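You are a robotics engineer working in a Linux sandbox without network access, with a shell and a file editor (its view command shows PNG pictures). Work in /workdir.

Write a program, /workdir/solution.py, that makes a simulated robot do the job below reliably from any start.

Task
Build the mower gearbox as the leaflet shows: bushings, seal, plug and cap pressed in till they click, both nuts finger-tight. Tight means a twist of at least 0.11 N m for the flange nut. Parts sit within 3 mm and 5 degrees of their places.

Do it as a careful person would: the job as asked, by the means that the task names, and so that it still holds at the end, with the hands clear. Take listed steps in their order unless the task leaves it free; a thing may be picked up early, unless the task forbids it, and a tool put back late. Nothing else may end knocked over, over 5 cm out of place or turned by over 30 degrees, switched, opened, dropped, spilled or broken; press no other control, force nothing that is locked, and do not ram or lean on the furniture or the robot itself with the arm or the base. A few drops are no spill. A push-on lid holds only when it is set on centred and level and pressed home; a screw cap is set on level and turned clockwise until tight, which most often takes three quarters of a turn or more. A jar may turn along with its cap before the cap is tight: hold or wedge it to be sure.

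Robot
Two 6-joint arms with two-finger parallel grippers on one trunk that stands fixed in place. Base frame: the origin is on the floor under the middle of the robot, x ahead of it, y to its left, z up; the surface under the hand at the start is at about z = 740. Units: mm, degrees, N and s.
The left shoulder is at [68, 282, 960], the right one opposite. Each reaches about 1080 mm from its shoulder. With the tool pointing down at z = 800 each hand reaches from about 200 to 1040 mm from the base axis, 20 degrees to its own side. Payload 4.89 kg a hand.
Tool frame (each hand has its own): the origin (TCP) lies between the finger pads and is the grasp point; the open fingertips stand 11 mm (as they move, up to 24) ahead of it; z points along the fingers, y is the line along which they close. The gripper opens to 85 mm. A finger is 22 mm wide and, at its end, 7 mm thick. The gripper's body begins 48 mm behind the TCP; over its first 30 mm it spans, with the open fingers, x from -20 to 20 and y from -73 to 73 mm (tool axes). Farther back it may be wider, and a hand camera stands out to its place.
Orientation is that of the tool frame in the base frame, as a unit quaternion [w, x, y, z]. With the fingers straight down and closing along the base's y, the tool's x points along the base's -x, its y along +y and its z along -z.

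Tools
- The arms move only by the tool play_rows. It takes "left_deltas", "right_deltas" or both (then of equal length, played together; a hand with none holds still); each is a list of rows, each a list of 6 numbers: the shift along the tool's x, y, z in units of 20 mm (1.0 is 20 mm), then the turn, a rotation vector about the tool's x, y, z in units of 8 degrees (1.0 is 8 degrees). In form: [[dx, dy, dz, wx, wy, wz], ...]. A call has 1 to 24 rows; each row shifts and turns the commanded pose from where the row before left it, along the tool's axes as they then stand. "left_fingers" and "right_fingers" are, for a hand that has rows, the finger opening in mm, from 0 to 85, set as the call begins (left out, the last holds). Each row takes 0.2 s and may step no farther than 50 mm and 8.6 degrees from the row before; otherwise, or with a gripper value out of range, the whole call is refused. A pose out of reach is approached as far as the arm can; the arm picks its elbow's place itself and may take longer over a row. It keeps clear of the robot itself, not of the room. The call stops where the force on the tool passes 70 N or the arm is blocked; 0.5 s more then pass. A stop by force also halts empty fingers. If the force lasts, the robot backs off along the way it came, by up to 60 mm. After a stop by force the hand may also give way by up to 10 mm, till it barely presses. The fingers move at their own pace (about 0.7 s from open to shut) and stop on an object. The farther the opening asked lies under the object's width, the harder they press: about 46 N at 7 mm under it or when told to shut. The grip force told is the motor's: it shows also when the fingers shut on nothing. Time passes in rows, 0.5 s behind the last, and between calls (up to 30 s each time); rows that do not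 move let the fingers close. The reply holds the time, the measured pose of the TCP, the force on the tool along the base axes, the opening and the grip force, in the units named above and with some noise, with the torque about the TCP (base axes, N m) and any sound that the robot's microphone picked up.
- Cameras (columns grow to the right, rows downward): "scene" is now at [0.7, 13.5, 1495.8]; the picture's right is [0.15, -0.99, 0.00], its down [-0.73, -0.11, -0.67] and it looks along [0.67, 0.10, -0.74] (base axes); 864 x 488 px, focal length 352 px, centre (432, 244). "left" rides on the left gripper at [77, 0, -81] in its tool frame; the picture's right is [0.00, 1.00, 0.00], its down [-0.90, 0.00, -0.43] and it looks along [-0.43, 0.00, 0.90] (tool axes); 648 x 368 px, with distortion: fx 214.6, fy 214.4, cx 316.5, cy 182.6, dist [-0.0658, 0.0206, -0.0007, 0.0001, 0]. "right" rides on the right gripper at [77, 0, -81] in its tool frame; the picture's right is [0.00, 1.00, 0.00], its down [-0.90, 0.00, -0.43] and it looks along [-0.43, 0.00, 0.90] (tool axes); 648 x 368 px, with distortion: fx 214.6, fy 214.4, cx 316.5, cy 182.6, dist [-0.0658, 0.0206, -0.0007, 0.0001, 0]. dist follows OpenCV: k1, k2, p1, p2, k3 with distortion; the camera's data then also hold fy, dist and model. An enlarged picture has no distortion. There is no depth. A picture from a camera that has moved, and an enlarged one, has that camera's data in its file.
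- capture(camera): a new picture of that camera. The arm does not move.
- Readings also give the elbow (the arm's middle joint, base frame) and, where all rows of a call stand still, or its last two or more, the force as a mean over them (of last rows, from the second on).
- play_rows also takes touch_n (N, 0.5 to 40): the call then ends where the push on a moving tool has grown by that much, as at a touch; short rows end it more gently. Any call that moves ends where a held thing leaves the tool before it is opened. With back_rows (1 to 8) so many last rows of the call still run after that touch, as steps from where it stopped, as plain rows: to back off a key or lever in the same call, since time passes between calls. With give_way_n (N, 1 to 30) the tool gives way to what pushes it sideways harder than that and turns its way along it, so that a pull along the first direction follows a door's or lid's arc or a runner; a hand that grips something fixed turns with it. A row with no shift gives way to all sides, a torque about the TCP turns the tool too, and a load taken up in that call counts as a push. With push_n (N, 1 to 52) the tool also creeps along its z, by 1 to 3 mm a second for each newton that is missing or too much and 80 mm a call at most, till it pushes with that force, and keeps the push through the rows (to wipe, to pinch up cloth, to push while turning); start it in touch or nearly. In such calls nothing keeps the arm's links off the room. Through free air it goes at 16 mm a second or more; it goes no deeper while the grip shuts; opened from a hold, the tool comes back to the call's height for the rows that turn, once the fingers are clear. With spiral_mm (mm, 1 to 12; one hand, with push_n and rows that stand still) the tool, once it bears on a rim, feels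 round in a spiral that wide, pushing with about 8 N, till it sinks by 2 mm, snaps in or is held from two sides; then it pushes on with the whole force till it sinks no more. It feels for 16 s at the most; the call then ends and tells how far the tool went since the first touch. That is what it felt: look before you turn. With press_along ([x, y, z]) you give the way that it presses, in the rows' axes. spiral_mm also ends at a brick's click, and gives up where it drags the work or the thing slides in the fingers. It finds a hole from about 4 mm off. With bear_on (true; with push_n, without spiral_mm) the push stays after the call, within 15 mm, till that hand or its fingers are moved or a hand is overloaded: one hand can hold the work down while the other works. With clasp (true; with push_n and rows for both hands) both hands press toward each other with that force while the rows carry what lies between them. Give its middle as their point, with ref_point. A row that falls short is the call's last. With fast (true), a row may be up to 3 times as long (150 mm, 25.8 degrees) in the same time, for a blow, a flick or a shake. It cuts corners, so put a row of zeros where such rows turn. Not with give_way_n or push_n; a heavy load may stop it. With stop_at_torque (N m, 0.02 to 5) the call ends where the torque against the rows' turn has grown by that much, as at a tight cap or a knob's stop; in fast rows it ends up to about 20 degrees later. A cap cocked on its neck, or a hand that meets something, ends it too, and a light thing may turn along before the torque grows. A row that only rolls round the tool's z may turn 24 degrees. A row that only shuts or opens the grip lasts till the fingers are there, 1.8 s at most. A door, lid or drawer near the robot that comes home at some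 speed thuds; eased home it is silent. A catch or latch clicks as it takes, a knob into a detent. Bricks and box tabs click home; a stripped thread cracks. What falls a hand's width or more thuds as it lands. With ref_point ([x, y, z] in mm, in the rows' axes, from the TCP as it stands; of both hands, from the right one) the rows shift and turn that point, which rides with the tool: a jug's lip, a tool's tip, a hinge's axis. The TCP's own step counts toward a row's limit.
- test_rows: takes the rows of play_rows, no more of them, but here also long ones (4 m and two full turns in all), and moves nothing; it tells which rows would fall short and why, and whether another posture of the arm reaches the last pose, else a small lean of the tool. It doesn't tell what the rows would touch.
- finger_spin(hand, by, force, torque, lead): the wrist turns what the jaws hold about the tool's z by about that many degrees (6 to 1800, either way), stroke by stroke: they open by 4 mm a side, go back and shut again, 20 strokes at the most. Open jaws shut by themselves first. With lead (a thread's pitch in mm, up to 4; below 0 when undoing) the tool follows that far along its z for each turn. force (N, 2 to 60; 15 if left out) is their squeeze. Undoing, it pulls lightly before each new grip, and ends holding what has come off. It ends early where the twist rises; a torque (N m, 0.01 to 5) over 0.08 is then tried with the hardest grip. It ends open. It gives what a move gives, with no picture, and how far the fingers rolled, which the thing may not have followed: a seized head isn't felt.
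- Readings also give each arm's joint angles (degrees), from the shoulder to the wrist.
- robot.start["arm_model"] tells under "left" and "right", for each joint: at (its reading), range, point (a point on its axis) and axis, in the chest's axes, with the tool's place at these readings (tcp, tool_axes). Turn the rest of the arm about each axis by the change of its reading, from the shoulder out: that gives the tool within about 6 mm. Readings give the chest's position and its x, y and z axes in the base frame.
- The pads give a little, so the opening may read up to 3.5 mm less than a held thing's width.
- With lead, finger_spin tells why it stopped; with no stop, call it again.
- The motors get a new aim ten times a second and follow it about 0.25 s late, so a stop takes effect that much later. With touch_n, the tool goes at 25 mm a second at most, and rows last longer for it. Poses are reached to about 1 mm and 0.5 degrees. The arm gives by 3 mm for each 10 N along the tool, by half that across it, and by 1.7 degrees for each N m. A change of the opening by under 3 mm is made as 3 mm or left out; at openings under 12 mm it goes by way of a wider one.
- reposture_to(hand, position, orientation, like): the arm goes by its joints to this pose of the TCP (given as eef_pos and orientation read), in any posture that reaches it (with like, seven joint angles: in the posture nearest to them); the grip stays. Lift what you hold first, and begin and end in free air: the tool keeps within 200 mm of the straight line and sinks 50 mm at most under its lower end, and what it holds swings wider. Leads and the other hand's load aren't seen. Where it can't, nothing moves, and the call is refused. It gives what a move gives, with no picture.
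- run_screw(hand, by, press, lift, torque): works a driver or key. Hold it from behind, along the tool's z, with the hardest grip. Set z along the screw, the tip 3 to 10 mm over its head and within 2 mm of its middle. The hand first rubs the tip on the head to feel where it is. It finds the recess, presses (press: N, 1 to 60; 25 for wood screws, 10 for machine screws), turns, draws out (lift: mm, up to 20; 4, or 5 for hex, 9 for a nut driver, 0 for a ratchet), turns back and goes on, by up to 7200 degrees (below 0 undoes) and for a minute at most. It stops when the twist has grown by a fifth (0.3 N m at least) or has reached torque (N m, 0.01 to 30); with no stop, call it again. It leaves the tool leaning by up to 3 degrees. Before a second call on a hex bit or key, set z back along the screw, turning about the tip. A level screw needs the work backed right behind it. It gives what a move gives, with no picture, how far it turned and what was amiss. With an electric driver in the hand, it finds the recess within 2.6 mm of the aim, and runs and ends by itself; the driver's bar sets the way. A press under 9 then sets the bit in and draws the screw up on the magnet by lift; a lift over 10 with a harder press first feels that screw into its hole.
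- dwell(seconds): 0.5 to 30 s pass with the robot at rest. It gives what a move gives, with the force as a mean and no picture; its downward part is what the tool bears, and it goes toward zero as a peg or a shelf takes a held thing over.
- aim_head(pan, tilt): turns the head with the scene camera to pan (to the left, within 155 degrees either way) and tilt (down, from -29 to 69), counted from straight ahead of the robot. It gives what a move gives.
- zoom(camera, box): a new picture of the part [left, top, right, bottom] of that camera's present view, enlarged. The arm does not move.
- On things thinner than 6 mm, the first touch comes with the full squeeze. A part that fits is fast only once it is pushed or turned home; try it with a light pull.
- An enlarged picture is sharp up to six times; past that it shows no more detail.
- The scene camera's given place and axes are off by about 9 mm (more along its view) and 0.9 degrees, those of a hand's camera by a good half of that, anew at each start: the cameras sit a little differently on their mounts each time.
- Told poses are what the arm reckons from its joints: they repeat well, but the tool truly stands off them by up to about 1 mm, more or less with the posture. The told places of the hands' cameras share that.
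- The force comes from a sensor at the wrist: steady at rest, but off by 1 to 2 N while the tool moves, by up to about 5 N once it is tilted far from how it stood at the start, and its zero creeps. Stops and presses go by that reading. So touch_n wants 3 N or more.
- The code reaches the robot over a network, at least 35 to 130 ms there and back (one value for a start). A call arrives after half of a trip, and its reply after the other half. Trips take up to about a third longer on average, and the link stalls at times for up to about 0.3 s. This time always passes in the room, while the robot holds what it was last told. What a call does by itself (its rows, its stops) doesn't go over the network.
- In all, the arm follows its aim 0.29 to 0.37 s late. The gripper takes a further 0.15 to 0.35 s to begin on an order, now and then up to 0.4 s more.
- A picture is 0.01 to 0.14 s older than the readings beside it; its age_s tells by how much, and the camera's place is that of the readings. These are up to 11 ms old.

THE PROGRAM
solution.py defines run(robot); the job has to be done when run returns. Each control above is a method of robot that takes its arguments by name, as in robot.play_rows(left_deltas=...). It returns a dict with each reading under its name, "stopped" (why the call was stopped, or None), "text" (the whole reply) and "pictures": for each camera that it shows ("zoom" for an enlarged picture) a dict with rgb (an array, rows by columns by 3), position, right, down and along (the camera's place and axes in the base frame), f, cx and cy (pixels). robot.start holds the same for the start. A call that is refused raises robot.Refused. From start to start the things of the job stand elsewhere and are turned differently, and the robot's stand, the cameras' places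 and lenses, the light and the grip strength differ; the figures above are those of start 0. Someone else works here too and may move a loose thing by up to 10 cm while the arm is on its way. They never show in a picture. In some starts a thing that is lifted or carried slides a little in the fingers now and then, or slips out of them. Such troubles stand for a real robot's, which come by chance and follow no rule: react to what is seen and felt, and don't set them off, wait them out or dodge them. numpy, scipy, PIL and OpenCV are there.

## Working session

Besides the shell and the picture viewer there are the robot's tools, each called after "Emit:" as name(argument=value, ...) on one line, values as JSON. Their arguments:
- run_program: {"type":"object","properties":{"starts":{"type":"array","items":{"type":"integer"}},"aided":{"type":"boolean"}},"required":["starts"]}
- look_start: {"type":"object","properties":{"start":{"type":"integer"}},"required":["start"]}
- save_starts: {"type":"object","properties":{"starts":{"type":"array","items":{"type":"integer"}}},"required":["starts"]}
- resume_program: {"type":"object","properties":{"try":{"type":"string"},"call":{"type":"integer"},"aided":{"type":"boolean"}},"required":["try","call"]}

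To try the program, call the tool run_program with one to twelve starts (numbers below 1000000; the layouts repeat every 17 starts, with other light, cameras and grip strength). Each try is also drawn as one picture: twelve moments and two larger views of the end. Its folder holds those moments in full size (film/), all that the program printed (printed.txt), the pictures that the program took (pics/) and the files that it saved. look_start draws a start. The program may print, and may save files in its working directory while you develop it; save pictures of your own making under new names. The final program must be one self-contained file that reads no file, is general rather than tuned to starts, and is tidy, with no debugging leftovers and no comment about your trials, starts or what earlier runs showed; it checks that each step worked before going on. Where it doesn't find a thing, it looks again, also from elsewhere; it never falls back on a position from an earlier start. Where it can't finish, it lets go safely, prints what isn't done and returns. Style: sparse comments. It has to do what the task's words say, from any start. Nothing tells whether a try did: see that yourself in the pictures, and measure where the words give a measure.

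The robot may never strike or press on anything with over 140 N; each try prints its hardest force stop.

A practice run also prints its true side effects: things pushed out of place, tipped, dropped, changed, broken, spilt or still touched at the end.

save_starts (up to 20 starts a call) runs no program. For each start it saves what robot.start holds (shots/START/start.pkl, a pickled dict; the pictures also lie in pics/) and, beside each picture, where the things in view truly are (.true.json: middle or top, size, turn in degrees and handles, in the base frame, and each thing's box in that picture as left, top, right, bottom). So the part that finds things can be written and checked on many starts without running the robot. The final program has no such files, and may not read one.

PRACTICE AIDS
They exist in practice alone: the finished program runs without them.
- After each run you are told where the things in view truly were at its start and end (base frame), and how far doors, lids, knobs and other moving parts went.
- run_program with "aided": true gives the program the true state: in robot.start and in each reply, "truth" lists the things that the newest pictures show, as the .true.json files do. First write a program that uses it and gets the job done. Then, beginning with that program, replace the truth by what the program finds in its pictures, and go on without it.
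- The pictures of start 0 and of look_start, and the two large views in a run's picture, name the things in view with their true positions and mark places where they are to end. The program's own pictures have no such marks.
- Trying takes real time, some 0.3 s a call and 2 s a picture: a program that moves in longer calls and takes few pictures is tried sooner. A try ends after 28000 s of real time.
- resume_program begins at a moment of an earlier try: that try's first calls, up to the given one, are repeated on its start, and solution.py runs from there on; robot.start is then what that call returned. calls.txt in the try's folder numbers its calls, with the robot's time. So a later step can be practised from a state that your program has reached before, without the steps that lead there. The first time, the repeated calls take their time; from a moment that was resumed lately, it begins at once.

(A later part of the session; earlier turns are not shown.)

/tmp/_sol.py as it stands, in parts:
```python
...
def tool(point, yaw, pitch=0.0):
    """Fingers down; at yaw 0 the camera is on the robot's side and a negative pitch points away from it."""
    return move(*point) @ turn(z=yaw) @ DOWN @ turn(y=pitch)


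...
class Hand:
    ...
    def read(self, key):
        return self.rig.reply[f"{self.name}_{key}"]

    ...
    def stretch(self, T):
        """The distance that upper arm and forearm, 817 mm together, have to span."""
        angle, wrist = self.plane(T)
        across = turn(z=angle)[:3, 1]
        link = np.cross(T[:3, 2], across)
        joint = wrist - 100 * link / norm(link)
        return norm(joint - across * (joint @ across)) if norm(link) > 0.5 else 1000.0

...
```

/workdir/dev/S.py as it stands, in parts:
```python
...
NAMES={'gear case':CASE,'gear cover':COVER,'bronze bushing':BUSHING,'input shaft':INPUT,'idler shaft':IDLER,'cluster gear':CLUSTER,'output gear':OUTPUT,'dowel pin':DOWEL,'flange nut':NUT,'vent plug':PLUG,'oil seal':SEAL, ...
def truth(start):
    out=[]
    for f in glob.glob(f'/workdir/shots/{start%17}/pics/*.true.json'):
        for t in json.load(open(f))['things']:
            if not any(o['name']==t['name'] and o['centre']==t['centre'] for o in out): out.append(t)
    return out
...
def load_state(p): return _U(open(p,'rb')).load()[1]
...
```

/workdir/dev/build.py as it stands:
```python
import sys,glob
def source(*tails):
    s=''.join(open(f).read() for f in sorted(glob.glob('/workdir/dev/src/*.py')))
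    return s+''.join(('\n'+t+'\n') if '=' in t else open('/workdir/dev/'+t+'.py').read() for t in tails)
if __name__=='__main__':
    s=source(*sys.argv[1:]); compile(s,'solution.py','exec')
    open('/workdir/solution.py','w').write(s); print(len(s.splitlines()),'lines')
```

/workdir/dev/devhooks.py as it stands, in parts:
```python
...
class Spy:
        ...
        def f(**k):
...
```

View /tmp/a.png

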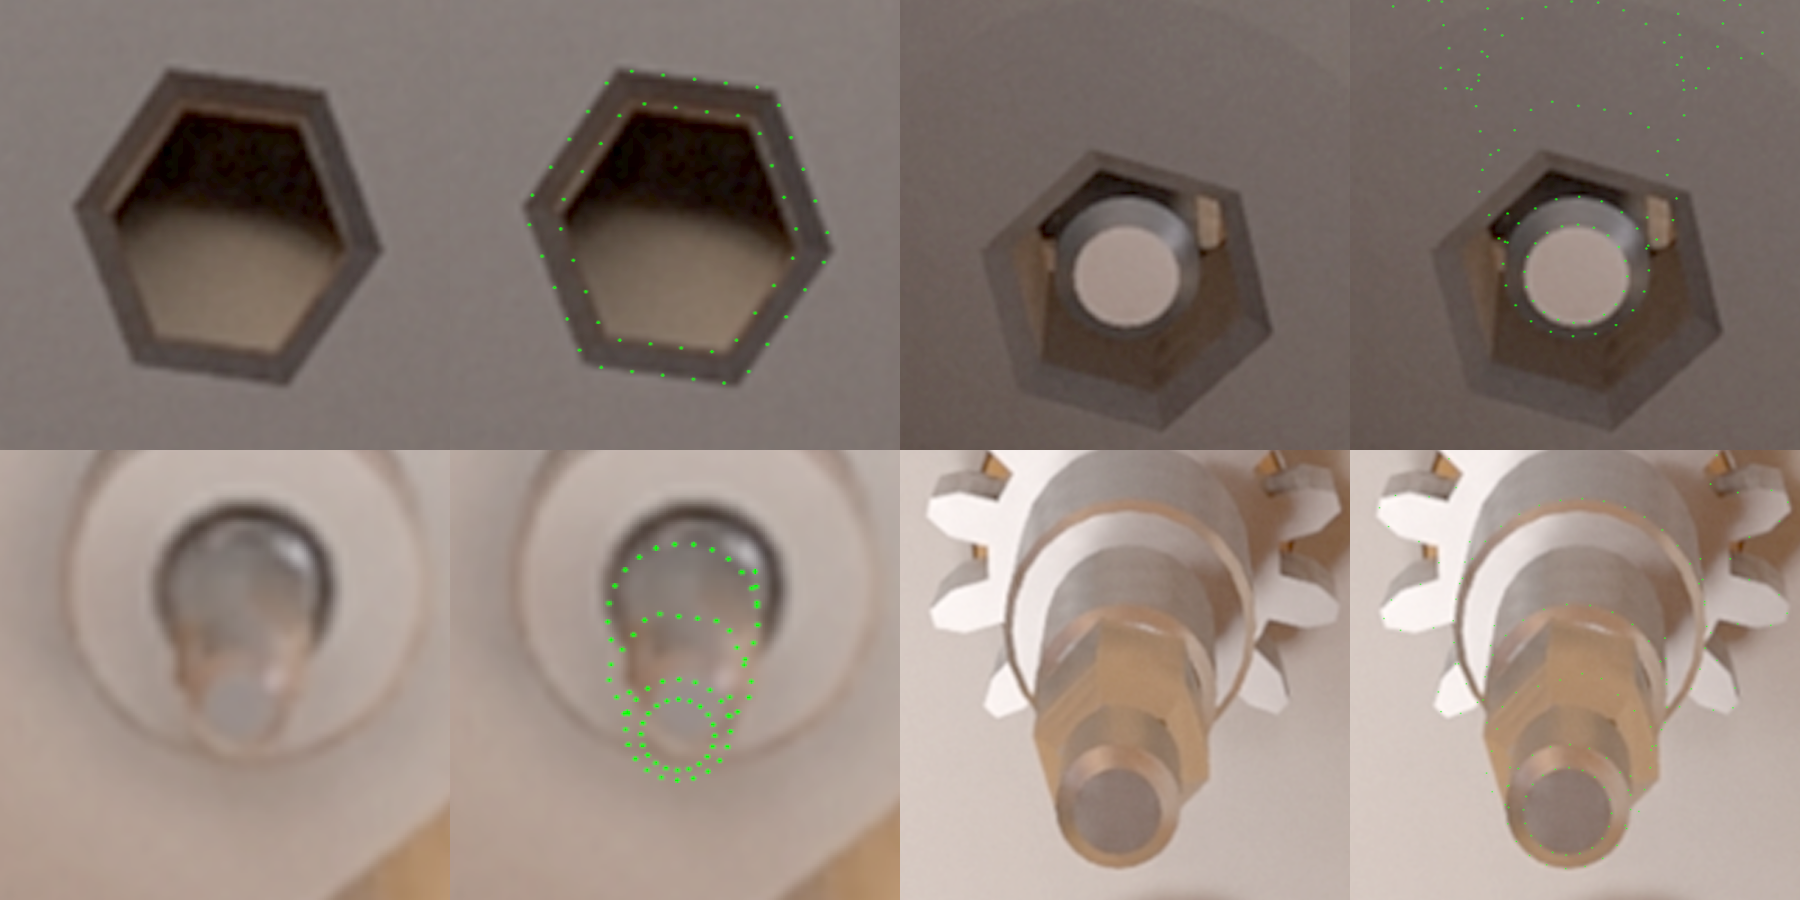

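```bash
cd /workdir; cat > /tmp/t10.py <<'E'
exec(open('/workdir/dev/S.py').read())
job=load_state('runs/011_start7/state_0.pkl')
for s in range(17):
    tr=truth(s); L=[t for t in tr if t['name']=='leaflet']; C=[t for t in tr if t['name']=='gear case']
    far=[(t['name'][:6],np.round(t['centre'][:2]).astype(int).tolist(),int(min(h.stretch(tool((*t['centre'][:2],775),0)) for h in job.hands))) for t in tr if t['name'] in NAMES]
    print(s,len(far),'case',[(np.round(c['centre'][:2]).tolist(),c.get('turn')) for c in C],'leaf',[(np.round(l['centre']).tolist(),l.get('turn')) for l in L],[f for f in far if f[2]>780])
print(L[:1],C[:1])
E
python3 /tmp/t10.py
```

```text
0 16 case [([576.0, 249.0], None)] leaf [] []
1 16 case [([770.0, 197.0], None)] leaf [] [('input ', [940, 239], 791), ('output', [918, 146], 793), ('oil se', [937, 66], 839)]
2 16 case [([855.0, -20.0], None)] leaf [] [('gear c', [855, -20], 782), ('bronze', [937, 218], 792), ('bronze', [985, 271], 830)]
3 16 case [([608.0, 101.0], None)] leaf [] [('dowel ', [925, 87], 820)]
4 16 case [([688.0, -42.0], None)] leaf [] [('dowel ', [877, 22], 801)]
5 16 case [([695.0, 50.0], None)] leaf [] []
6 16 case [([425.0, 143.0], None)] leaf [] []
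7 16 case [([637.0, 73.0], None)] leaf [] []
8 16 case [([865.0, 212.0], None)] leaf [] [('input ', [990, 301], 830), ('gear c', [917, -4], 845), ('bronze', [993, 216], 848)]
9 16 case [([700.0, -37.0], None)] leaf [] []
10 16 case [([914.0, 2.0], None)] leaf [] [('gear c', [914, 2], 844), ('input ', [1060, 240], 909), ('idler ', [925, 215], 781), ('drive ', [962, 374], 796), ('flange', [939, -148], 813)]
11 16 case [([527.0, 94.0], None)] leaf [] []
12 16 case [([694.0, 74.0], None)] leaf [] [('output', [962, 114], 845), ('dowel ', [980, 393], 813), ('bronze', [998, 228], 850), ('bronze', [912, 42], 825), ('flange', [857, -14], 787)]
13 16 case [([534.0, 37.0], None)] leaf [] []
14 16 case [([825.0, 48.0], None)] leaf [] [('oil se', [937, -230], 790), ('vent p', [937, -114], 822)]
15 16 case [([584.0, -87.0], None)] leaf [] [('bronze', [879, 58], 788)]
16 16 case [([656.0, 57.0], None)] leaf [] []
[] [{'name': 'gear case', 'centre': [656.0, 57.0, 775.0], 'size': [175.0, 76.0, 71.0], 'yaw': -84.0, 'tilt': 0, 'foot_top_z': [740.0, 811.0], 'box': [389, 226, 444, 257]}]
```

```bash
cd /workdir/dev && wc -l src/*.py *.py && cat src/10_geometry.py src/20_shapes.py
```

```text
   70 src/10_geometry.py
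  221 src/20_shapes.py
  289 src/30_vision.py
  169 src/40_hand.py
  111 src/50_bench.py
  185 src/60_worker.py
  135 src/70_job.py
   54 S.py
    7 build.py
   41 devhooks.py
   38 fitcase.py
   83 fitparts.py
   47 lib0.py
   70 meas.py
   10 mos.py
   11 tail_phys.py
   36 tail_survey.py
   42 tail_x.py
 1619 total
"""Builds the mower gearbox in the order of its leaflet.

Every part has an edge model that is found and fitted in the pictures of the hand cameras.
Poses are 4 x 4 matrices in mm; a part's origin is the middle of its foot, its z points up.
"""
from collections import namedtuple

import cv2
import numpy as np
from numpy.linalg import inv, norm
from scipy.optimize import least_squares
from scipy.spatial.transform import Rotation


class Trouble(Exception):
    """A step did not work out."""


# ---------------------------------------------------------------- poses

def move(x=0.0, y=0.0, z=0.0):
    T = np.eye(4)
    T[:3, 3] = x, y, z
    return T


def turn(x=0.0, y=0.0, z=0.0):
    T = np.eye(4)
    T[:3, :3] = Rotation.from_rotvec([x, y, z], degrees=True).as_matrix()
    return T


def screw(v):
    return move(*v[:3]) @ turn(*v[3:])


def gap(A, B):
    """Shift and turn that lead from A to B, in the axes of A."""
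    D = inv(A) @ B
    return np.r_[D[:3, 3], Rotation.from_matrix(D[:3, :3]).as_rotvec(degrees=True)]


def apply(T, points):
    return np.asarray(points, float) @ T[:3, :3].T + T[:3, 3]


def wrap(angle, period=360.0):
    return (angle + period / 2) % period - period / 2


def heading(T):
    q = Rotation.from_matrix(T[:3, :3]).as_quat()
    return wrap(2 * np.degrees(np.arctan2(q[2], q[3])))


def bearing(v):
    return np.degrees(np.arctan2(v[1], v[0]))


def lean(T):
    return np.degrees(np.arccos(np.clip(T[2, 2], -1, 1)))


DOWN = turn(y=180)


def tool(point, yaw, pitch=0.0):
    """Fingers down; at yaw 0 the camera is on the robot's side and a negative pitch points away from it."""
    return move(*point) @ turn(z=yaw) @ DOWN @ turn(y=pitch)


# ---------------------------------------------------------------- shapes

def ring(r, z, x=0.0, y=0.0):
    a = np.linspace(0, 2 * np.pi, int(np.clip(5 * r, 20, 72)), endpoint=False)
    return np.c_[x + r * np.cos(a), y + r * np.sin(a), 0 * a + z, -np.sin(a), np.cos(a), 0 * a]


def line(a, b, pitch=2.0):
    a, d = np.array(a, float), np.subtract(b, a)
    n = max(1, round(norm(d) / pitch))
    return np.c_[a + np.outer(np.arange(n) + 0.5, d / n), np.tile(d / norm(d), (n, 1))]


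def outline(plan, z, pitch=1.3):
    return np.vstack([line([*a, z], [*b, z], pitch) for a, b in zip(plan, np.roll(plan, -1, 0))])


def hexagon(flats, z):
    a = np.radians(np.arange(0, 360, 60))
    return outline(np.c_[np.cos(a), np.sin(a)] * flats / np.sqrt(3), z)


def teeth(count, z):
    """Gear outline of module 2 with a tooth on the x axis."""
    flank = [(count - 2.6, 1.18 + count / 38), (count, 1.42), (count + 1.65, 0.6)]
    tooth = np.array([(r, -w) for r, w in flank] + flank[::-1])
    return outline(np.vstack([tooth @ turn(z=-k * 360 / count)[:2, :2] for k in range(count)]), z, 2.5)


def rod(r, z0, z1, bore=0.0, x=0.0, y=0.0):
    return x, y, r, z0, z1, bore


def box(x0, x1, y0, y1, z0, z1):
    return min(x0, x1), min(y0, y1), z0, max(x0, x1), max(y0, y1), z1


def corners(b):
    return np.stack(np.meshgrid(*np.reshape(b, (2, 3)).T), -1).reshape(-1, 3)


class Shape:
    """Sharp edges, rods that show their sides, and fill (rods, boxes) that only hides and hinders."""

    def __init__(self, name, edges, rods=(), fill=(), boxes=(), period=0.0):
        self.name, self.period = name, period
        self.edges = np.vstack([np.zeros((0, 6)), *edges])
        self.rods = np.reshape(rods, (-1, 6)).astype(float)
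        self.tubes = np.reshape([*rods, *fill], (-1, 6)).astype(float)
        self.boxes = np.reshape(boxes, (-1, 6)).astype(float)
        skin = [ring(r, z, x, y) for x, y, r, z0, z1, _ in self.tubes for z in np.linspace(z0, z1, 2 + int(z1 - z0) // 8)]
        for x0, y0, z0, x1, y1, z1 in self.boxes:
            plan = [(x0, y0), (x1, y0), (x1, y1), (x0, y1)]
            skin += [outline(plan, z, 3.0) for z in np.linspace(z0, z1, 2 + int(z1 - z0) // 8)]
        self.skin = np.vstack([self.edges, *skin])[:, :3]
        self.height = self.skin[:, 2].max()
        self.radius = norm(self.skin[:, :2], axis=1).max()

    def sides(self, eye):
        out = []
        for x, y, r, z0, z1, _ in self.rods:
            d = eye[:2] - (x, y)
            if norm(d) > 1.5 * r and z1 - z0 > 3:
                for a in np.arctan2(d[1], d[0]) + np.array([1, -1]) * np.arccos(r / norm(d)):
                    foot = [x + r * np.cos(a), y + r * np.sin(a)]
                    slant = norm(d) / norm([*d, eye[2] - z1])
                    out.append(line([*foot, z0 + 0.5], [*foot, z1 - 0.5], 1.2 / slant))
        return out

    def hides(self, points, eye, margin):
        """Whether the solids, grown by the margin, lie between the points and the eye."""
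        p, d = points[:, None], (eye - points)[:, None] + 1e-9
        near, far = (self.boxes[:, :3] - margin - p) / d, (self.boxes[:, 3:] + margin - p) / d
        depth = np.minimum(np.maximum(near, far).min(2), 1) - np.maximum(np.minimum(near, far).max(2), 0)
        off, flat = p[..., :2] - self.tubes[:, :2], (d[..., :2] ** 2).sum(2)
        middle = -(off * d[..., :2]).sum(2) / flat

        def half(r):
            return np.sqrt(np.maximum(middle ** 2 - ((off ** 2).sum(2) - np.maximum(r, 0) ** 2) / flat, 0))

        outer, inner = half(self.tubes[:, 2] + margin), half(self.tubes[:, 5] - margin * (self.tubes[:, 5] > 0))
        low, high = ((self.tubes[:, k] + s * margin - p[..., 2]) / d[..., 2] for k, s in ((3, -1), (4, 1)))
        a = np.maximum(np.maximum(np.minimum(low, high), middle - outer), 0)
        b = np.minimum(np.minimum(np.maximum(low, high), middle + outer), 1)
        through = b - a - np.maximum(np.minimum(b, middle + inner) - np.maximum(a, middle - inner), 0)
        return (np.hstack([depth, through]) * norm(d, axis=2) > 0.2).any(1)


BORES = (-45.0, -7.0, 31.0)
STUDS = ((-78.0, 28.0), (78.0, -28.0))
DOWEL_HOLES = ((78.0, 28.0), (-78.0, -28.0))


def ear(x, y, z):
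    s = np.sign(x)
    return [line((s * 87.5, y - 5, z), (s * 87.5, y + 5, z), 1.3),
            *(line((x - 5, y + k, z), (x + 5, y + k, z), 1.3) for k in (-10, 10))]


def case_shape():
    edges, boxes = [ring(8.9, 12, x) for x in BORES], []
    for s in (1, -1):
        edges += [line((-60, s * 38, 24), (60, s * 38, 24), 3), line((s * 69, -14, 24), (s * 69, 14, 24)),
                  line((-58, s * 32.85, 24), (58, s * 32.85, 24), 3), line((s * 63.85, -28, 24), (s * 63.85, 28, 24))]
        boxes += [box(-69, 69, s * 32.85, s * 38, 0, 24), box(s * 63.85, s * 69, -38, 38, 0, 24)]
    for x, y in STUDS + DOWEL_HOLES:
        edges += [*ear(x, y, 24), ring(3, 71, x, y) if x * y < 0 else ring(6.05, 24, x, y)]
        boxes.append(box(x - 9.5, x + 9.5, y - 10, y + 10, 0, 24))
    return Shape("case", edges, [rod(3.75, 26, 54, 0, *p) for p in STUDS],
                 [rod(4, 54, 70, 0, *p) for p in STUDS], boxes, 360)


def cover_shape():
    edges = [ring(r, z, x) for x in BORES for r, z in ((11.5, 45), (5.8, 45))]
    boxes = [box(-69, 69, -38, 38, 0, 33)]
    for s in (1, -1):
        edges += [line((-60, s * 38, 33), (60, s * 38, 33), 3), line((s * 69, -14, 33), (s * 69, 14, 33))]
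    for x, y in STUDS + DOWEL_HOLES:
        top = 33 if x * y < 0 else 22
        edges += ear(x, y, top) + [ring(4.45, 33, x, y)] * (top == 33)
        boxes.append(box(x - 9.5, x + 9.5, y - 10, y + 10, 0, top))
    return Shape("cover", edges, [rod(12.4, 33, 44.1, 5.3, x) for x in BORES], (), boxes, 360)


CASE, COVER = case_shape(), cover_shape()
RACK_HOLES = ((25, 0), (25, 60), (25, -58), (-28, 60), (-28, 5))
RACK = Shape("rack", [outline([(50, 90), (-50, 90), (-50, -90), (50, -90)], 18, 4), *(ring(5.9, 18, *p) for p in RACK_HOLES)],
             boxes=[box(-50, 50, -90, 90, 0, 18)], period=360)
BUSHING = Shape("bushing", [ring(10.8, 11.5), ring(11, 7.7), ring(6.25, 11.7), ring(5.25, 10.6)],
                [rod(11, 7.7, 11.3, 5.25), rod(7.6, 1, 7.7, 5.25)])
INPUT = Shape("input shaft",
              [teeth(12, 23.2), ring(7.5, 46.2), ring(5, 65.5), hexagon(7.95, 80.3), ring(3, 90.4), ring(2.1, 91.3)],
              [rod(7.5, 23.2, 46.2), rod(5, 46.8, 65.5), rod(3, 81.5, 90.4), rod(5, 1.2, 12.5)],
              [rod(12, 13, 23.2), rod(4.1, 65.5, 80.3)], period=60)
IDLER = Shape("idler shaft", [ring(3.8, 55), ring(4.95, 53.75), ring(4.95, 1.25)], [rod(4.95, 1.25, 53.75)])
CLUSTER = Shape("cluster gear", [teeth(26, 10), teeth(12, 32), ring(5.9, 32)],
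                fill=[rod(26, 0, 10, 5.3), rod(12.5, 10, 32, 5.9)], period=180)
OUTPUT = Shape("output gear", [teeth(26, 34.9), ring(9.4, 46), ring(8.6, 46.8), ring(4.96, 86.2), ring(3.6, 87.7)],
               [rod(9.4, 34.9, 46), rod(4.96, 46.8, 86.2), rod(5, 1.2, 12.5)],
               [rod(26, 25, 34.9), rod(9.4, 12.5, 25)], period=360 / 26)
DOWEL = Shape("dowel pin", [ring(3.7, 21.2), ring(5, 19.8), ring(5, 1.3)], [rod(5, 1.3, 19.8)])
NUT = Shape("flange nut", [hexagon(13.5, 12), ring(4.4, 12), ring(8.75, 1.8)],
            fill=[rod(6.9, 1.8, 12, 4.4), rod(8.75, 0, 1.8, 4.4)], period=60)
PLUG = Shape("vent plug", [ring(6.5, 17.8), ring(8, 16.3), ring(8, 8)], [rod(8, 8, 16.3), rod(5.1, 1, 8)])
SEAL = Shape("oil seal", [ring(11.4, 8), ring(12.1, 7.1), ring(12.1, 0.6), ring(6.3, 8), ring(5.3, 7)],
             [rod(12.1, 0.6, 7.1, 5.3)])
PULLEY = Shape("pulley", [ring(23.9, 15), ring(23.9, 1), hexagon(10.6, 15), hexagon(8.5, 13.8)],
               fill=[rod(23.9, 13.5, 15, 6), rod(23.9, 0, 1.5, 4.3), rod(16, 1.5, 13.5, 4.9)], period=60)
CAP = Shape("push cap", [ring(7, 12.3), ring(9, 10.3), ring(9, 0.3)], [rod(9, 0.3, 10.3)])

# Count; a ring on a top face (radius, height); that face's tint (red, yellow, lightness).
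KIT = {
    BUSHING: (3, 8.6, 11.7, (0.38, 0.62, -0.3)),
    INPUT: (1, 8.8, 23.2, (0.03, 0.03, -0.2)),
    IDLER: (1, 2, 55, (0.04, 0.0, -0.85)),
    CLUSTER: (1, 19, 10, (0.2, 0.75, -0.1)),
    OUTPUT: (1, 17, 34.9, (0.02, 0.0, -0.45)),
    DOWEL: (2, 2, 21.2, (0.08, 0.07, 0.05)),
    NUT: (2, 5.6, 12, (0.22, 0.68, -0.1)),
    PLUG: (1, 4, 17.8, (0.02, 0.05, 0.35)),
    SEAL: (1, 8.8, 8, (0.74, 0.22, -0.5)),
    PULLEY: (1, 16, 15, (0.02, 0.0, -0.7)),
    CAP: (1, 4.5, 12.3, (-0.38, -0.45, -0.4)),
}


def fingertip(opening):
    """How far the fingertips stand ahead of the TCP."""
    return np.interp(opening, [0, 12, 20, 30, 40, 55, 70, 85], [23.4, 24, 24, 23.4, 22.6, 20.2, 16.2, 11])


def gripper_boxes(opening):
    y, tip = opening / 2, fingertip(opening)
    boxes = [box(-21, 21, -75, 75, -100, -48), box(-56, 40, -40, 40, -240, -80), box(40, 101, -17, 17, -125, -80)]
    for s in (1, -1):
        boxes += [box(-11, 11, s * y, s * (y + 7.5), tip - 38, tip),
                  box(-11, 11, s * y, s * (y + 14), tip - 42, tip - 6),
                  box(-20, 20, s * min(y + 5, 24), s * (y + 33), -48, tip - 39),
                  box(-20, 20, s * min(y + 5, 14), s * min(y + 44, 75), -48, min(tip - 52, -34))]
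    return np.array(boxes)


def clearance(T, opening, cloud):
    """The least distance between the gripper at this pose and a cloud of points, 30 mm at the most."""
    points = apply(inv(T), cloud)
    points = points[(np.abs(points[:, :2]) < 130).all(1) & (points[:, 2] < 54)][:, None]
    boxes = gripper_boxes(opening)
    out = np.maximum(boxes[:, :3] - points, points - boxes[:, 3:])
    return float((norm(np.maximum(out, 0), axis=2) + np.minimum(out.max(2), 0)).min(initial=30.0))


class Thing:
    def __init__(self, shape, T):
        self.shape, self.T = shape, T

    @property
    def place(self):
        return self.T[:3, 3]

    @property
    def middle(self):
        return apply(self.T, [0, 0, self.shape.height / 2])

    def skin(self):
        return apply(self.T, self.shape.skin)

    def hides(self, points, eye, margin):
        back = inv(self.T)
        return self.shape.hides(apply(back, points), apply(back, eye), margin)

    def edges(self, eye, others=()):
        """Points and directions of the edges that the eye sees."""
        local = np.vstack([self.shape.edges, *self.shape.sides(apply(inv(self.T), eye))])
        points, along = apply(self.T, local[:, :3]), local[:, 3:] @ self.T[:3, :3].T
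        seen = ~self.hides(points, eye, -0.15)
        for other in others:
            if other is not self and seen.any():
                seen[seen] = ~other.hides(points[seen], eye, 0.6)
        return points[seen], along[seen]
```

```bash
cd /workdir/dev && cat src/30_vision.py
```

```text
# ---------------------------------------------------------------- vision

BENCH = 740.0
CAMERA_SLACK = (4, 4, 8, 0.6, 0.6, 0.6)


def edge_field(image, faint):
    """Edge direction as a doubled angle; its length nears 1 on edges that are stronger than faint."""
    gx, gy = (cv2.Sobel(image, cv2.CV_32F, k, 1 - k, scale=1 / 8) for k in (1, 0))
    xx, yy, xy = (cv2.transform(a * b, np.ones((1, 3))) for a, b in ((gx, gx), (gy, gy), (gx, gy)))
    return cv2.divide(cv2.merge([xx - yy, 2 * xy]), cv2.merge([xx + yy + faint ** 2] * 2))


def doubled(normals):
    return np.stack([normals[..., 0] ** 2 - normals[..., 1] ** 2, 2 * normals[..., 0] * normals[..., 1]], -1)


def sample(image, uv):
    grid = np.float32(uv).reshape(-1, uv.shape[-2], 2)
    out = cv2.remap(image, grid, None, cv2.INTER_LINEAR, borderMode=cv2.BORDER_REPLICATE)
    return out.reshape(*uv.shape[:-1], -1)


def told_pose(picture):
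    T = move(*picture["position"])
    T[:3, :3] = Rotation.from_matrix(np.c_[picture["right"], picture["down"], picture["along"]]).as_matrix()
    return T


class Camera:
    """What has been learnt about a camera: its pose in its told pose, and the tints of grey and of the bench."""

    def __init__(self):
        self.fix, self.grey, self.wood, self.bench = np.eye(4), np.zeros(2), np.zeros(2), BENCH


class View:
    """An enlarged picture; blockers are the things that rode in front of the camera."""

    def __init__(self, picture, camera, blockers=()):
        self.rgb, self.told, self.camera, self.blockers = picture["rgb"], told_pose(picture), camera, list(blockers)
        self.K = np.array([[picture["f"], 0, picture["cx"]], [0, picture["f"], picture["cy"]], [0, 0, 1]])
        self.image = cv2.GaussianBlur(np.log(np.float32(self.rgb) + 12), (0, 0), 0.9)
        self.field = edge_field(self.image, 0.02)
        self.light = np.median(self.image[::8, ::8, 1])

    @property
    def T(self):
        return self.told @ self.camera.fix

    @property
    def eye(self):
        return self.T[:3, 3]

    def project(self, points):
        q = apply(inv(self.T), points) @ self.K.T
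        return q[..., :2] / np.maximum(q[..., 2:], 1.0)

    def shows(self, uv):
        return ((uv > 3) & (uv < np.array(self.rgb.shape[1::-1]) - 4)).all(-1)

    def trace(self, thing, others=()):
        """The visible edge points, their pixels and their normals in the picture."""
        points, along = thing.edges(self.eye, [*self.blockers, *others])
        uv = self.project(points)
        t = self.project(points + 0.1 * along) - uv
        normals = np.c_[t[:, 1], -t[:, 0]] / (norm(t, axis=1)[:, None] + 1e-9)
        keep = self.shows(uv)
        return points[keep], uv[keep], normals[keep]

    def support(self, thing, others=()):
        """From 0 where the picture has nothing to do with the thing to 1 where it shows all its edges."""
        _, uv, normals = self.trace(thing, others)
        if len(uv) < 12:
            return 0.0
        return float((sample(self.field, uv) * doubled(normals)).sum(1).mean())

    def seek(self, uv, normals, span):
        """Distance along each normal to the likeliest edge, and that edge's strength."""
        t = np.arange(-span - 1, span + 1.01, 0.5)
        spots, beside = uv[:, None] + t[:, None] * normals[:, None], normals[:, None, ::-1] * (1, -1)
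        profile = sum(sample(self.image, spots + k * beside) for k in (-1.5, 0, 1.5)) / 3
        slope, t = norm(profile[:, 2:] - profile[:, :-2], axis=2), t[2:-2]
        a, b, c = slope[:, :-2], slope[:, 1:-1], slope[:, 2:]
        merit = ((b >= a) & (b >= c)) * np.minimum(b, 0.06) * np.exp(-(t / span) ** 2)
        k = np.arange(len(uv)), merit.argmax(1)
        shift = t[k[1]] + 0.25 * (a[k] - c[k]) / np.minimum(a[k] - 2 * b[k] + c[k], -1e-6)
        return shift, b[k] * (merit[k] > 0)

    def tint(self, points):
        """Redness, yellowness and lightness at these points, counted from the castings' grey."""
        r, g, b = np.moveaxis(sample(self.image, self.project(points)), -1, 0)
        return np.stack([r - g - self.camera.grey[0], g - b - self.camera.grey[1], g - self.light], -1)


def fit(thing, views, slack, spans=(1.0, 0.6, 0.4, 0.3), others=(), with_camera=False):
    """Moves the thing onto its edges and returns its support.

    slack: how far it may be off (mm and degrees, its own axes); spans: the search distances in mm.
    With with_camera the camera's correction is fitted too.
    """
    start, fix = thing.T, views[0].camera.fix
    weight = 1 / np.r_[slack, CAMERA_SLACK if with_camera else []]
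    for span in spans:
        rows, shifts, trust, scales = [], [], [], []
        for view in views:
            points, uv, normals = view.trace(thing, others)
            if len(uv) < 8:
                continue
            T = view.T
            q = apply(inv(T), points)
            scale = view.K[0, 0] / q[:, 2]
            reach = max(span * np.median(scale), 2.0)
            shift, strength = view.seek(uv, normals, reach)
            pull = np.c_[normals, -(normals * q[:, :2]).sum(1) / q[:, 2]] * scale[:, None] @ T[:3, :3].T
            rows.append(np.hstack([
                sign * np.c_[pull @ F[:3, :3], np.radians(np.cross(points - F[:3, 3], pull)) @ F[:3, :3]]
                for sign, F in [(1, thing.T), (-1, T)][:1 + with_camera]]))
            shifts.append(shift)
            trust.append(np.minimum(strength / 0.04, 1) ** 2 * (strength > 0.008))
            scales.append(np.full(len(uv), max(reach / 4, 0.5)))
        if not rows:
            return 0.0
        A, b, trust, scales = np.vstack(rows), *map(np.concatenate, (shifts, trust, scales))
        drift = np.r_[gap(start, thing.T), gap(np.eye(4), fix) if with_camera else []]
        step = np.zeros(len(weight))
        for ease in (3, 1.5, 1, 1):
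            w = 0.3 * trust / (1 + ((b - A @ step) / (ease * scales)) ** 2)
            step = np.linalg.solve(A.T * w @ A + np.diag(weight ** 2), A.T * w @ b - weight ** 2 * drift)
        thing.T = thing.T @ screw(step[:6])
        if with_camera:
            fix[:] = fix @ screw(step[6:])
    return float(np.mean([view.support(thing, others) for view in views]))


def best_of(thing, view, poses, others=()):
    thing.T = max(poses, key=lambda T: view.support(Thing(thing.shape, T), others))


def fit_phase(thing, view, others=()):
    """Turns a toothed or six-sided thing about its axis, or a casting end for end, till it matches best."""
    period = thing.shape.period
    step = 180 if period == 360 else 40 / thing.shape.radius
    if period:
        best_of(thing, view, [thing.T @ turn(z=a) for a in np.arange(-period / 2, period / 2, step)], others)


class TopView:
    """The edges of some views, laid on level planes of a patch of the bench; res is in mm a pixel."""

    def __init__(self, views, low, high, res, bench):
        self.low, self.res, self.bench = np.array(low, float), res, bench
        self.size = tuple(int(n) for n in np.subtract(high, low) / res)
        self.sheets, self.levels = [self.flatten(view) for view in views], {}
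        self.grid = tuple(cv2.getOptimalDFTSize(n + int(40 / res)) for n in self.size[::-1])

    def flatten(self, view):
        h, w = view.rgb.shape[:2]
        eye, T = view.eye, view.T
        rays = np.array([[0, 0, 1], [w, 0, 1], [0, h, 1], [w, h, 1]]) @ (T[:3, :3] @ inv(view.K)).T
        spread = eye[:2] + rays[:, :2] * (eye[2] - self.bench) / np.maximum(-rays[:, 2:], 0.3)
        low = np.maximum(spread.min(0), self.low - 80)
        size = np.maximum((np.minimum(spread.max(0), self.low + np.array(self.size) * self.res + 80) - low) / self.res, 8)
        size = int(size[0]), int(size[1])
        H = view.K @ inv(T)[:3] @ np.array([[self.res, 0, low[0]], [0, self.res, low[1]], [0, 0, self.bench], [0, 0, 1]])
        shrink = self.res * view.K[0, 0] / (eye[2] - self.bench)
        image = cv2.GaussianBlur(view.image, (0, 0), 0.5 * shrink) if shrink > 1.3 else view.image
        image = cv2.warpPerspective(image, H, size, flags=cv2.INTER_LINEAR | cv2.WARP_INVERSE_MAP,
                                    borderMode=cv2.BORDER_REPLICATE)
        valid = np.ones((h, w), "f4")
        for blocker in view.blockers:
            for b in blocker.shape.boxes:
                q = apply(inv(T) @ blocker.T, corners(b)) @ view.K.T
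                if q[:, 2].min() > 5:
                    cv2.fillConvexPoly(valid, cv2.convexHull(np.int32(q[:, :2] / q[:, 2:])), 0)
        valid = cv2.warpPerspective(valid, H, size, flags=cv2.INTER_NEAREST | cv2.WARP_INVERSE_MAP)
        valid = cv2.erode(valid, np.ones((5, 5)))
        field = edge_field(image, 0.035)
        field -= cv2.blur(field, (13, 13)) * 0.7
        return np.dstack([field * valid[..., None], valid]), low, eye

    def level(self, z):
        """The spectrum of the edges at this height over the bench."""
        if z not in self.levels:
            total = 0
            for sheet, low, eye in self.sheets:
                k = (eye[2] - self.bench) / (eye[2] - self.bench - z)
                M = np.c_[k * np.eye(2), (eye[:2] + k * (self.low - eye[:2]) - low) / self.res]
                total = total + cv2.warpAffine(sheet, M, self.size, flags=cv2.INTER_LINEAR | cv2.WARP_INVERSE_MAP)
            field = np.zeros((*self.grid, 2), "f4")
            field[:self.size[1], :self.size[0]] = total[..., :2] / np.maximum(total[..., 2:], 1)
            self.levels[z] = cv2.dft(field)
        return self.levels[z]

    def heat(self, points, along):
        """How well these edges, given about a point of the bench, match at each place."""
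        flat = norm(along[:, :2], axis=1) > 0.7
        points, along = points[flat], along[flat, :2] / norm(along[flat, :2], axis=1)[:, None]
        total, left = np.zeros((*self.grid, 2), "f4"), np.ones(len(points), bool)
        while left.any():
            layer = left & (points[:, 2] > points[left, 2].max() - 3 * self.res)
            left &= ~layer
            if layer.sum() < 0.08 * len(points):
                continue
            xy, votes = points[layer, :2] / self.res, -doubled(along[layer])
            kernel, cell, part = np.zeros_like(total), np.int32(np.floor(xy)), xy % 1
            for i, j in np.ndindex(2, 2):
                share = np.abs(1 - i - part[:, 0]) * np.abs(1 - j - part[:, 1])
                np.add.at(kernel, (cell[:, 1] + j, cell[:, 0] + i), votes * share[:, None])
            level = self.level(round(points[layer, 2].mean() / self.res) * self.res)
            total += cv2.mulSpectrums(level, cv2.dft(kernel), 0, conjB=True)
        return cv2.idft(total, flags=cv2.DFT_SCALE)[:self.size[1], :self.size[0], 0] / max(len(points), 1)

    def find(self, shape, stances, count=1, eye=(0, 0, 2000)):
        """The best matches as (score, thing); a stance is a pose about a point of the bench."""
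        best, which = np.full(self.size[::-1], -1, "f4"), np.zeros(self.size[::-1], int)
        for k, stance in enumerate(stances):
            heat = self.heat(*Thing(shape, stance).edges(np.array(eye, float)))
            which[heat > best] = k
            best = np.maximum(best, heat)
        found = []
        for _ in range(count):
            j, i = np.unravel_index(best.argmax(), best.shape)
            spot = move(*(self.low + self.res * np.array([i, j])), self.bench)
            found.append((float(best[j, i]), Thing(shape, spot @ stances[which[j, i]])))
            cv2.circle(best, (int(i), int(j)), int(min(shape.radius + 4, 40) / self.res), -1, -1)
        return found


STANDING = (2, 2, 0.2, 0.005, 0.005, 3)


def spot(thing, view, reach, others=(), slack=STANDING, swing=180):
    """Finds a thing that stands up to reach mm and swing degrees off where it was thought to be."""
    shape, place = thing.shape, thing.place
    res, half = np.clip(shape.radius / 50, 0.3, 1.4), shape.radius + reach
    swing = min(swing, shape.period / 2, 15 if shape is CLUSTER else 180)
    step = np.degrees(2.2 * res / shape.radius)
    stances = [move(*-place) @ thing.T @ turn(z=a) for a in np.arange(-swing, swing + 0.01, step)]
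    top = TopView([view], place[:2] - half, place[:2] + half, res, place[2])
    thing.T = top.find(shape, stances, 1, view.eye - place)[0][1].T
    spans = res * np.array([2.5, 2, 1.2, 0.8, 0.6])
    fit(thing, [view], slack, spans[:3], others)
    fit_phase(thing, view, others)
    return fit(thing, [view], slack, spans, others)


def calibrate(thing, views):
    """Corrects the camera's place on its hand from views of the case or cover; returns the support."""
    fix, marks = views[0].camera.fix, [(x, y, 28) for x in (-60, 60) for y in (-30, 30)]
    seen, start = [], thing.T
    for view in views:
        own = Thing(thing.shape, start)
        spot(own, view, 25, slack=(3, 3, 5, 0.3, 0.3, 3), swing=5)
        seen.append(view.project(apply(own.T, marks)))

    def misfit(x):
        fix[:], thing.T = screw(x[:6]), start @ move(*x[6:9]) @ turn(z=x[9])
        pixels = [view.project(apply(thing.T, marks)) for view in views]
        return np.r_[np.ravel(np.subtract(pixels, seen)), x[:6] / CAMERA_SLACK]

    misfit(least_squares(misfit, np.zeros(10), loss="soft_l1").x)
    support = fit(thing, views, (3, 3, 3, 0.005, 0.005, 2), (1.5, 1.2, 1, 0.8, 0.6), with_camera=True)
    face = apply(thing.T, [(x, y, 12 if thing.shape is CASE else 33) for x in range(-50, 51, 10) for y in (-17, 17)])
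    camera = views[0].camera
    camera.grey = camera.grey + np.median(np.vstack([view.tint(face) for view in views]), axis=0)[:2]
    camera.bench = thing.place[2]
    return support


def off_colour(thing, views):
    """How much the thing's top differs from the colour of its kind; under 1 is usual."""
    _, r, z, tint = KIT[thing.shape]
    seen = [np.median(view.tint(apply(thing.T, ring(r, z)[:, :3])), axis=0) for view in views]
    return np.mean(norm(np.subtract(seen, tint) / (0.2, 0.25, 0.7), axis=1))


def bare(views, points):
    """Which points of the bench show bare wood in at least one view, and which are seen at all."""
    wood, seen = np.zeros(points.shape[:-1], bool), np.zeros(points.shape[:-1], bool)
    for view in views:
        inside = view.shows(view.project(points))
        tint, (a, b) = view.tint(points), view.camera.wood
        along, across = tint @ (a, b, 0) / (a * a + b * b), tint @ (b, -a, 0) / np.hypot(a, b)
        wood |= inside & (along > 0.55) & (along < 1.9) & (np.abs(across) < 0.065) & (np.abs(tint[..., 2]) < 0.85)
        seen |= inside
    return wood, seen
```

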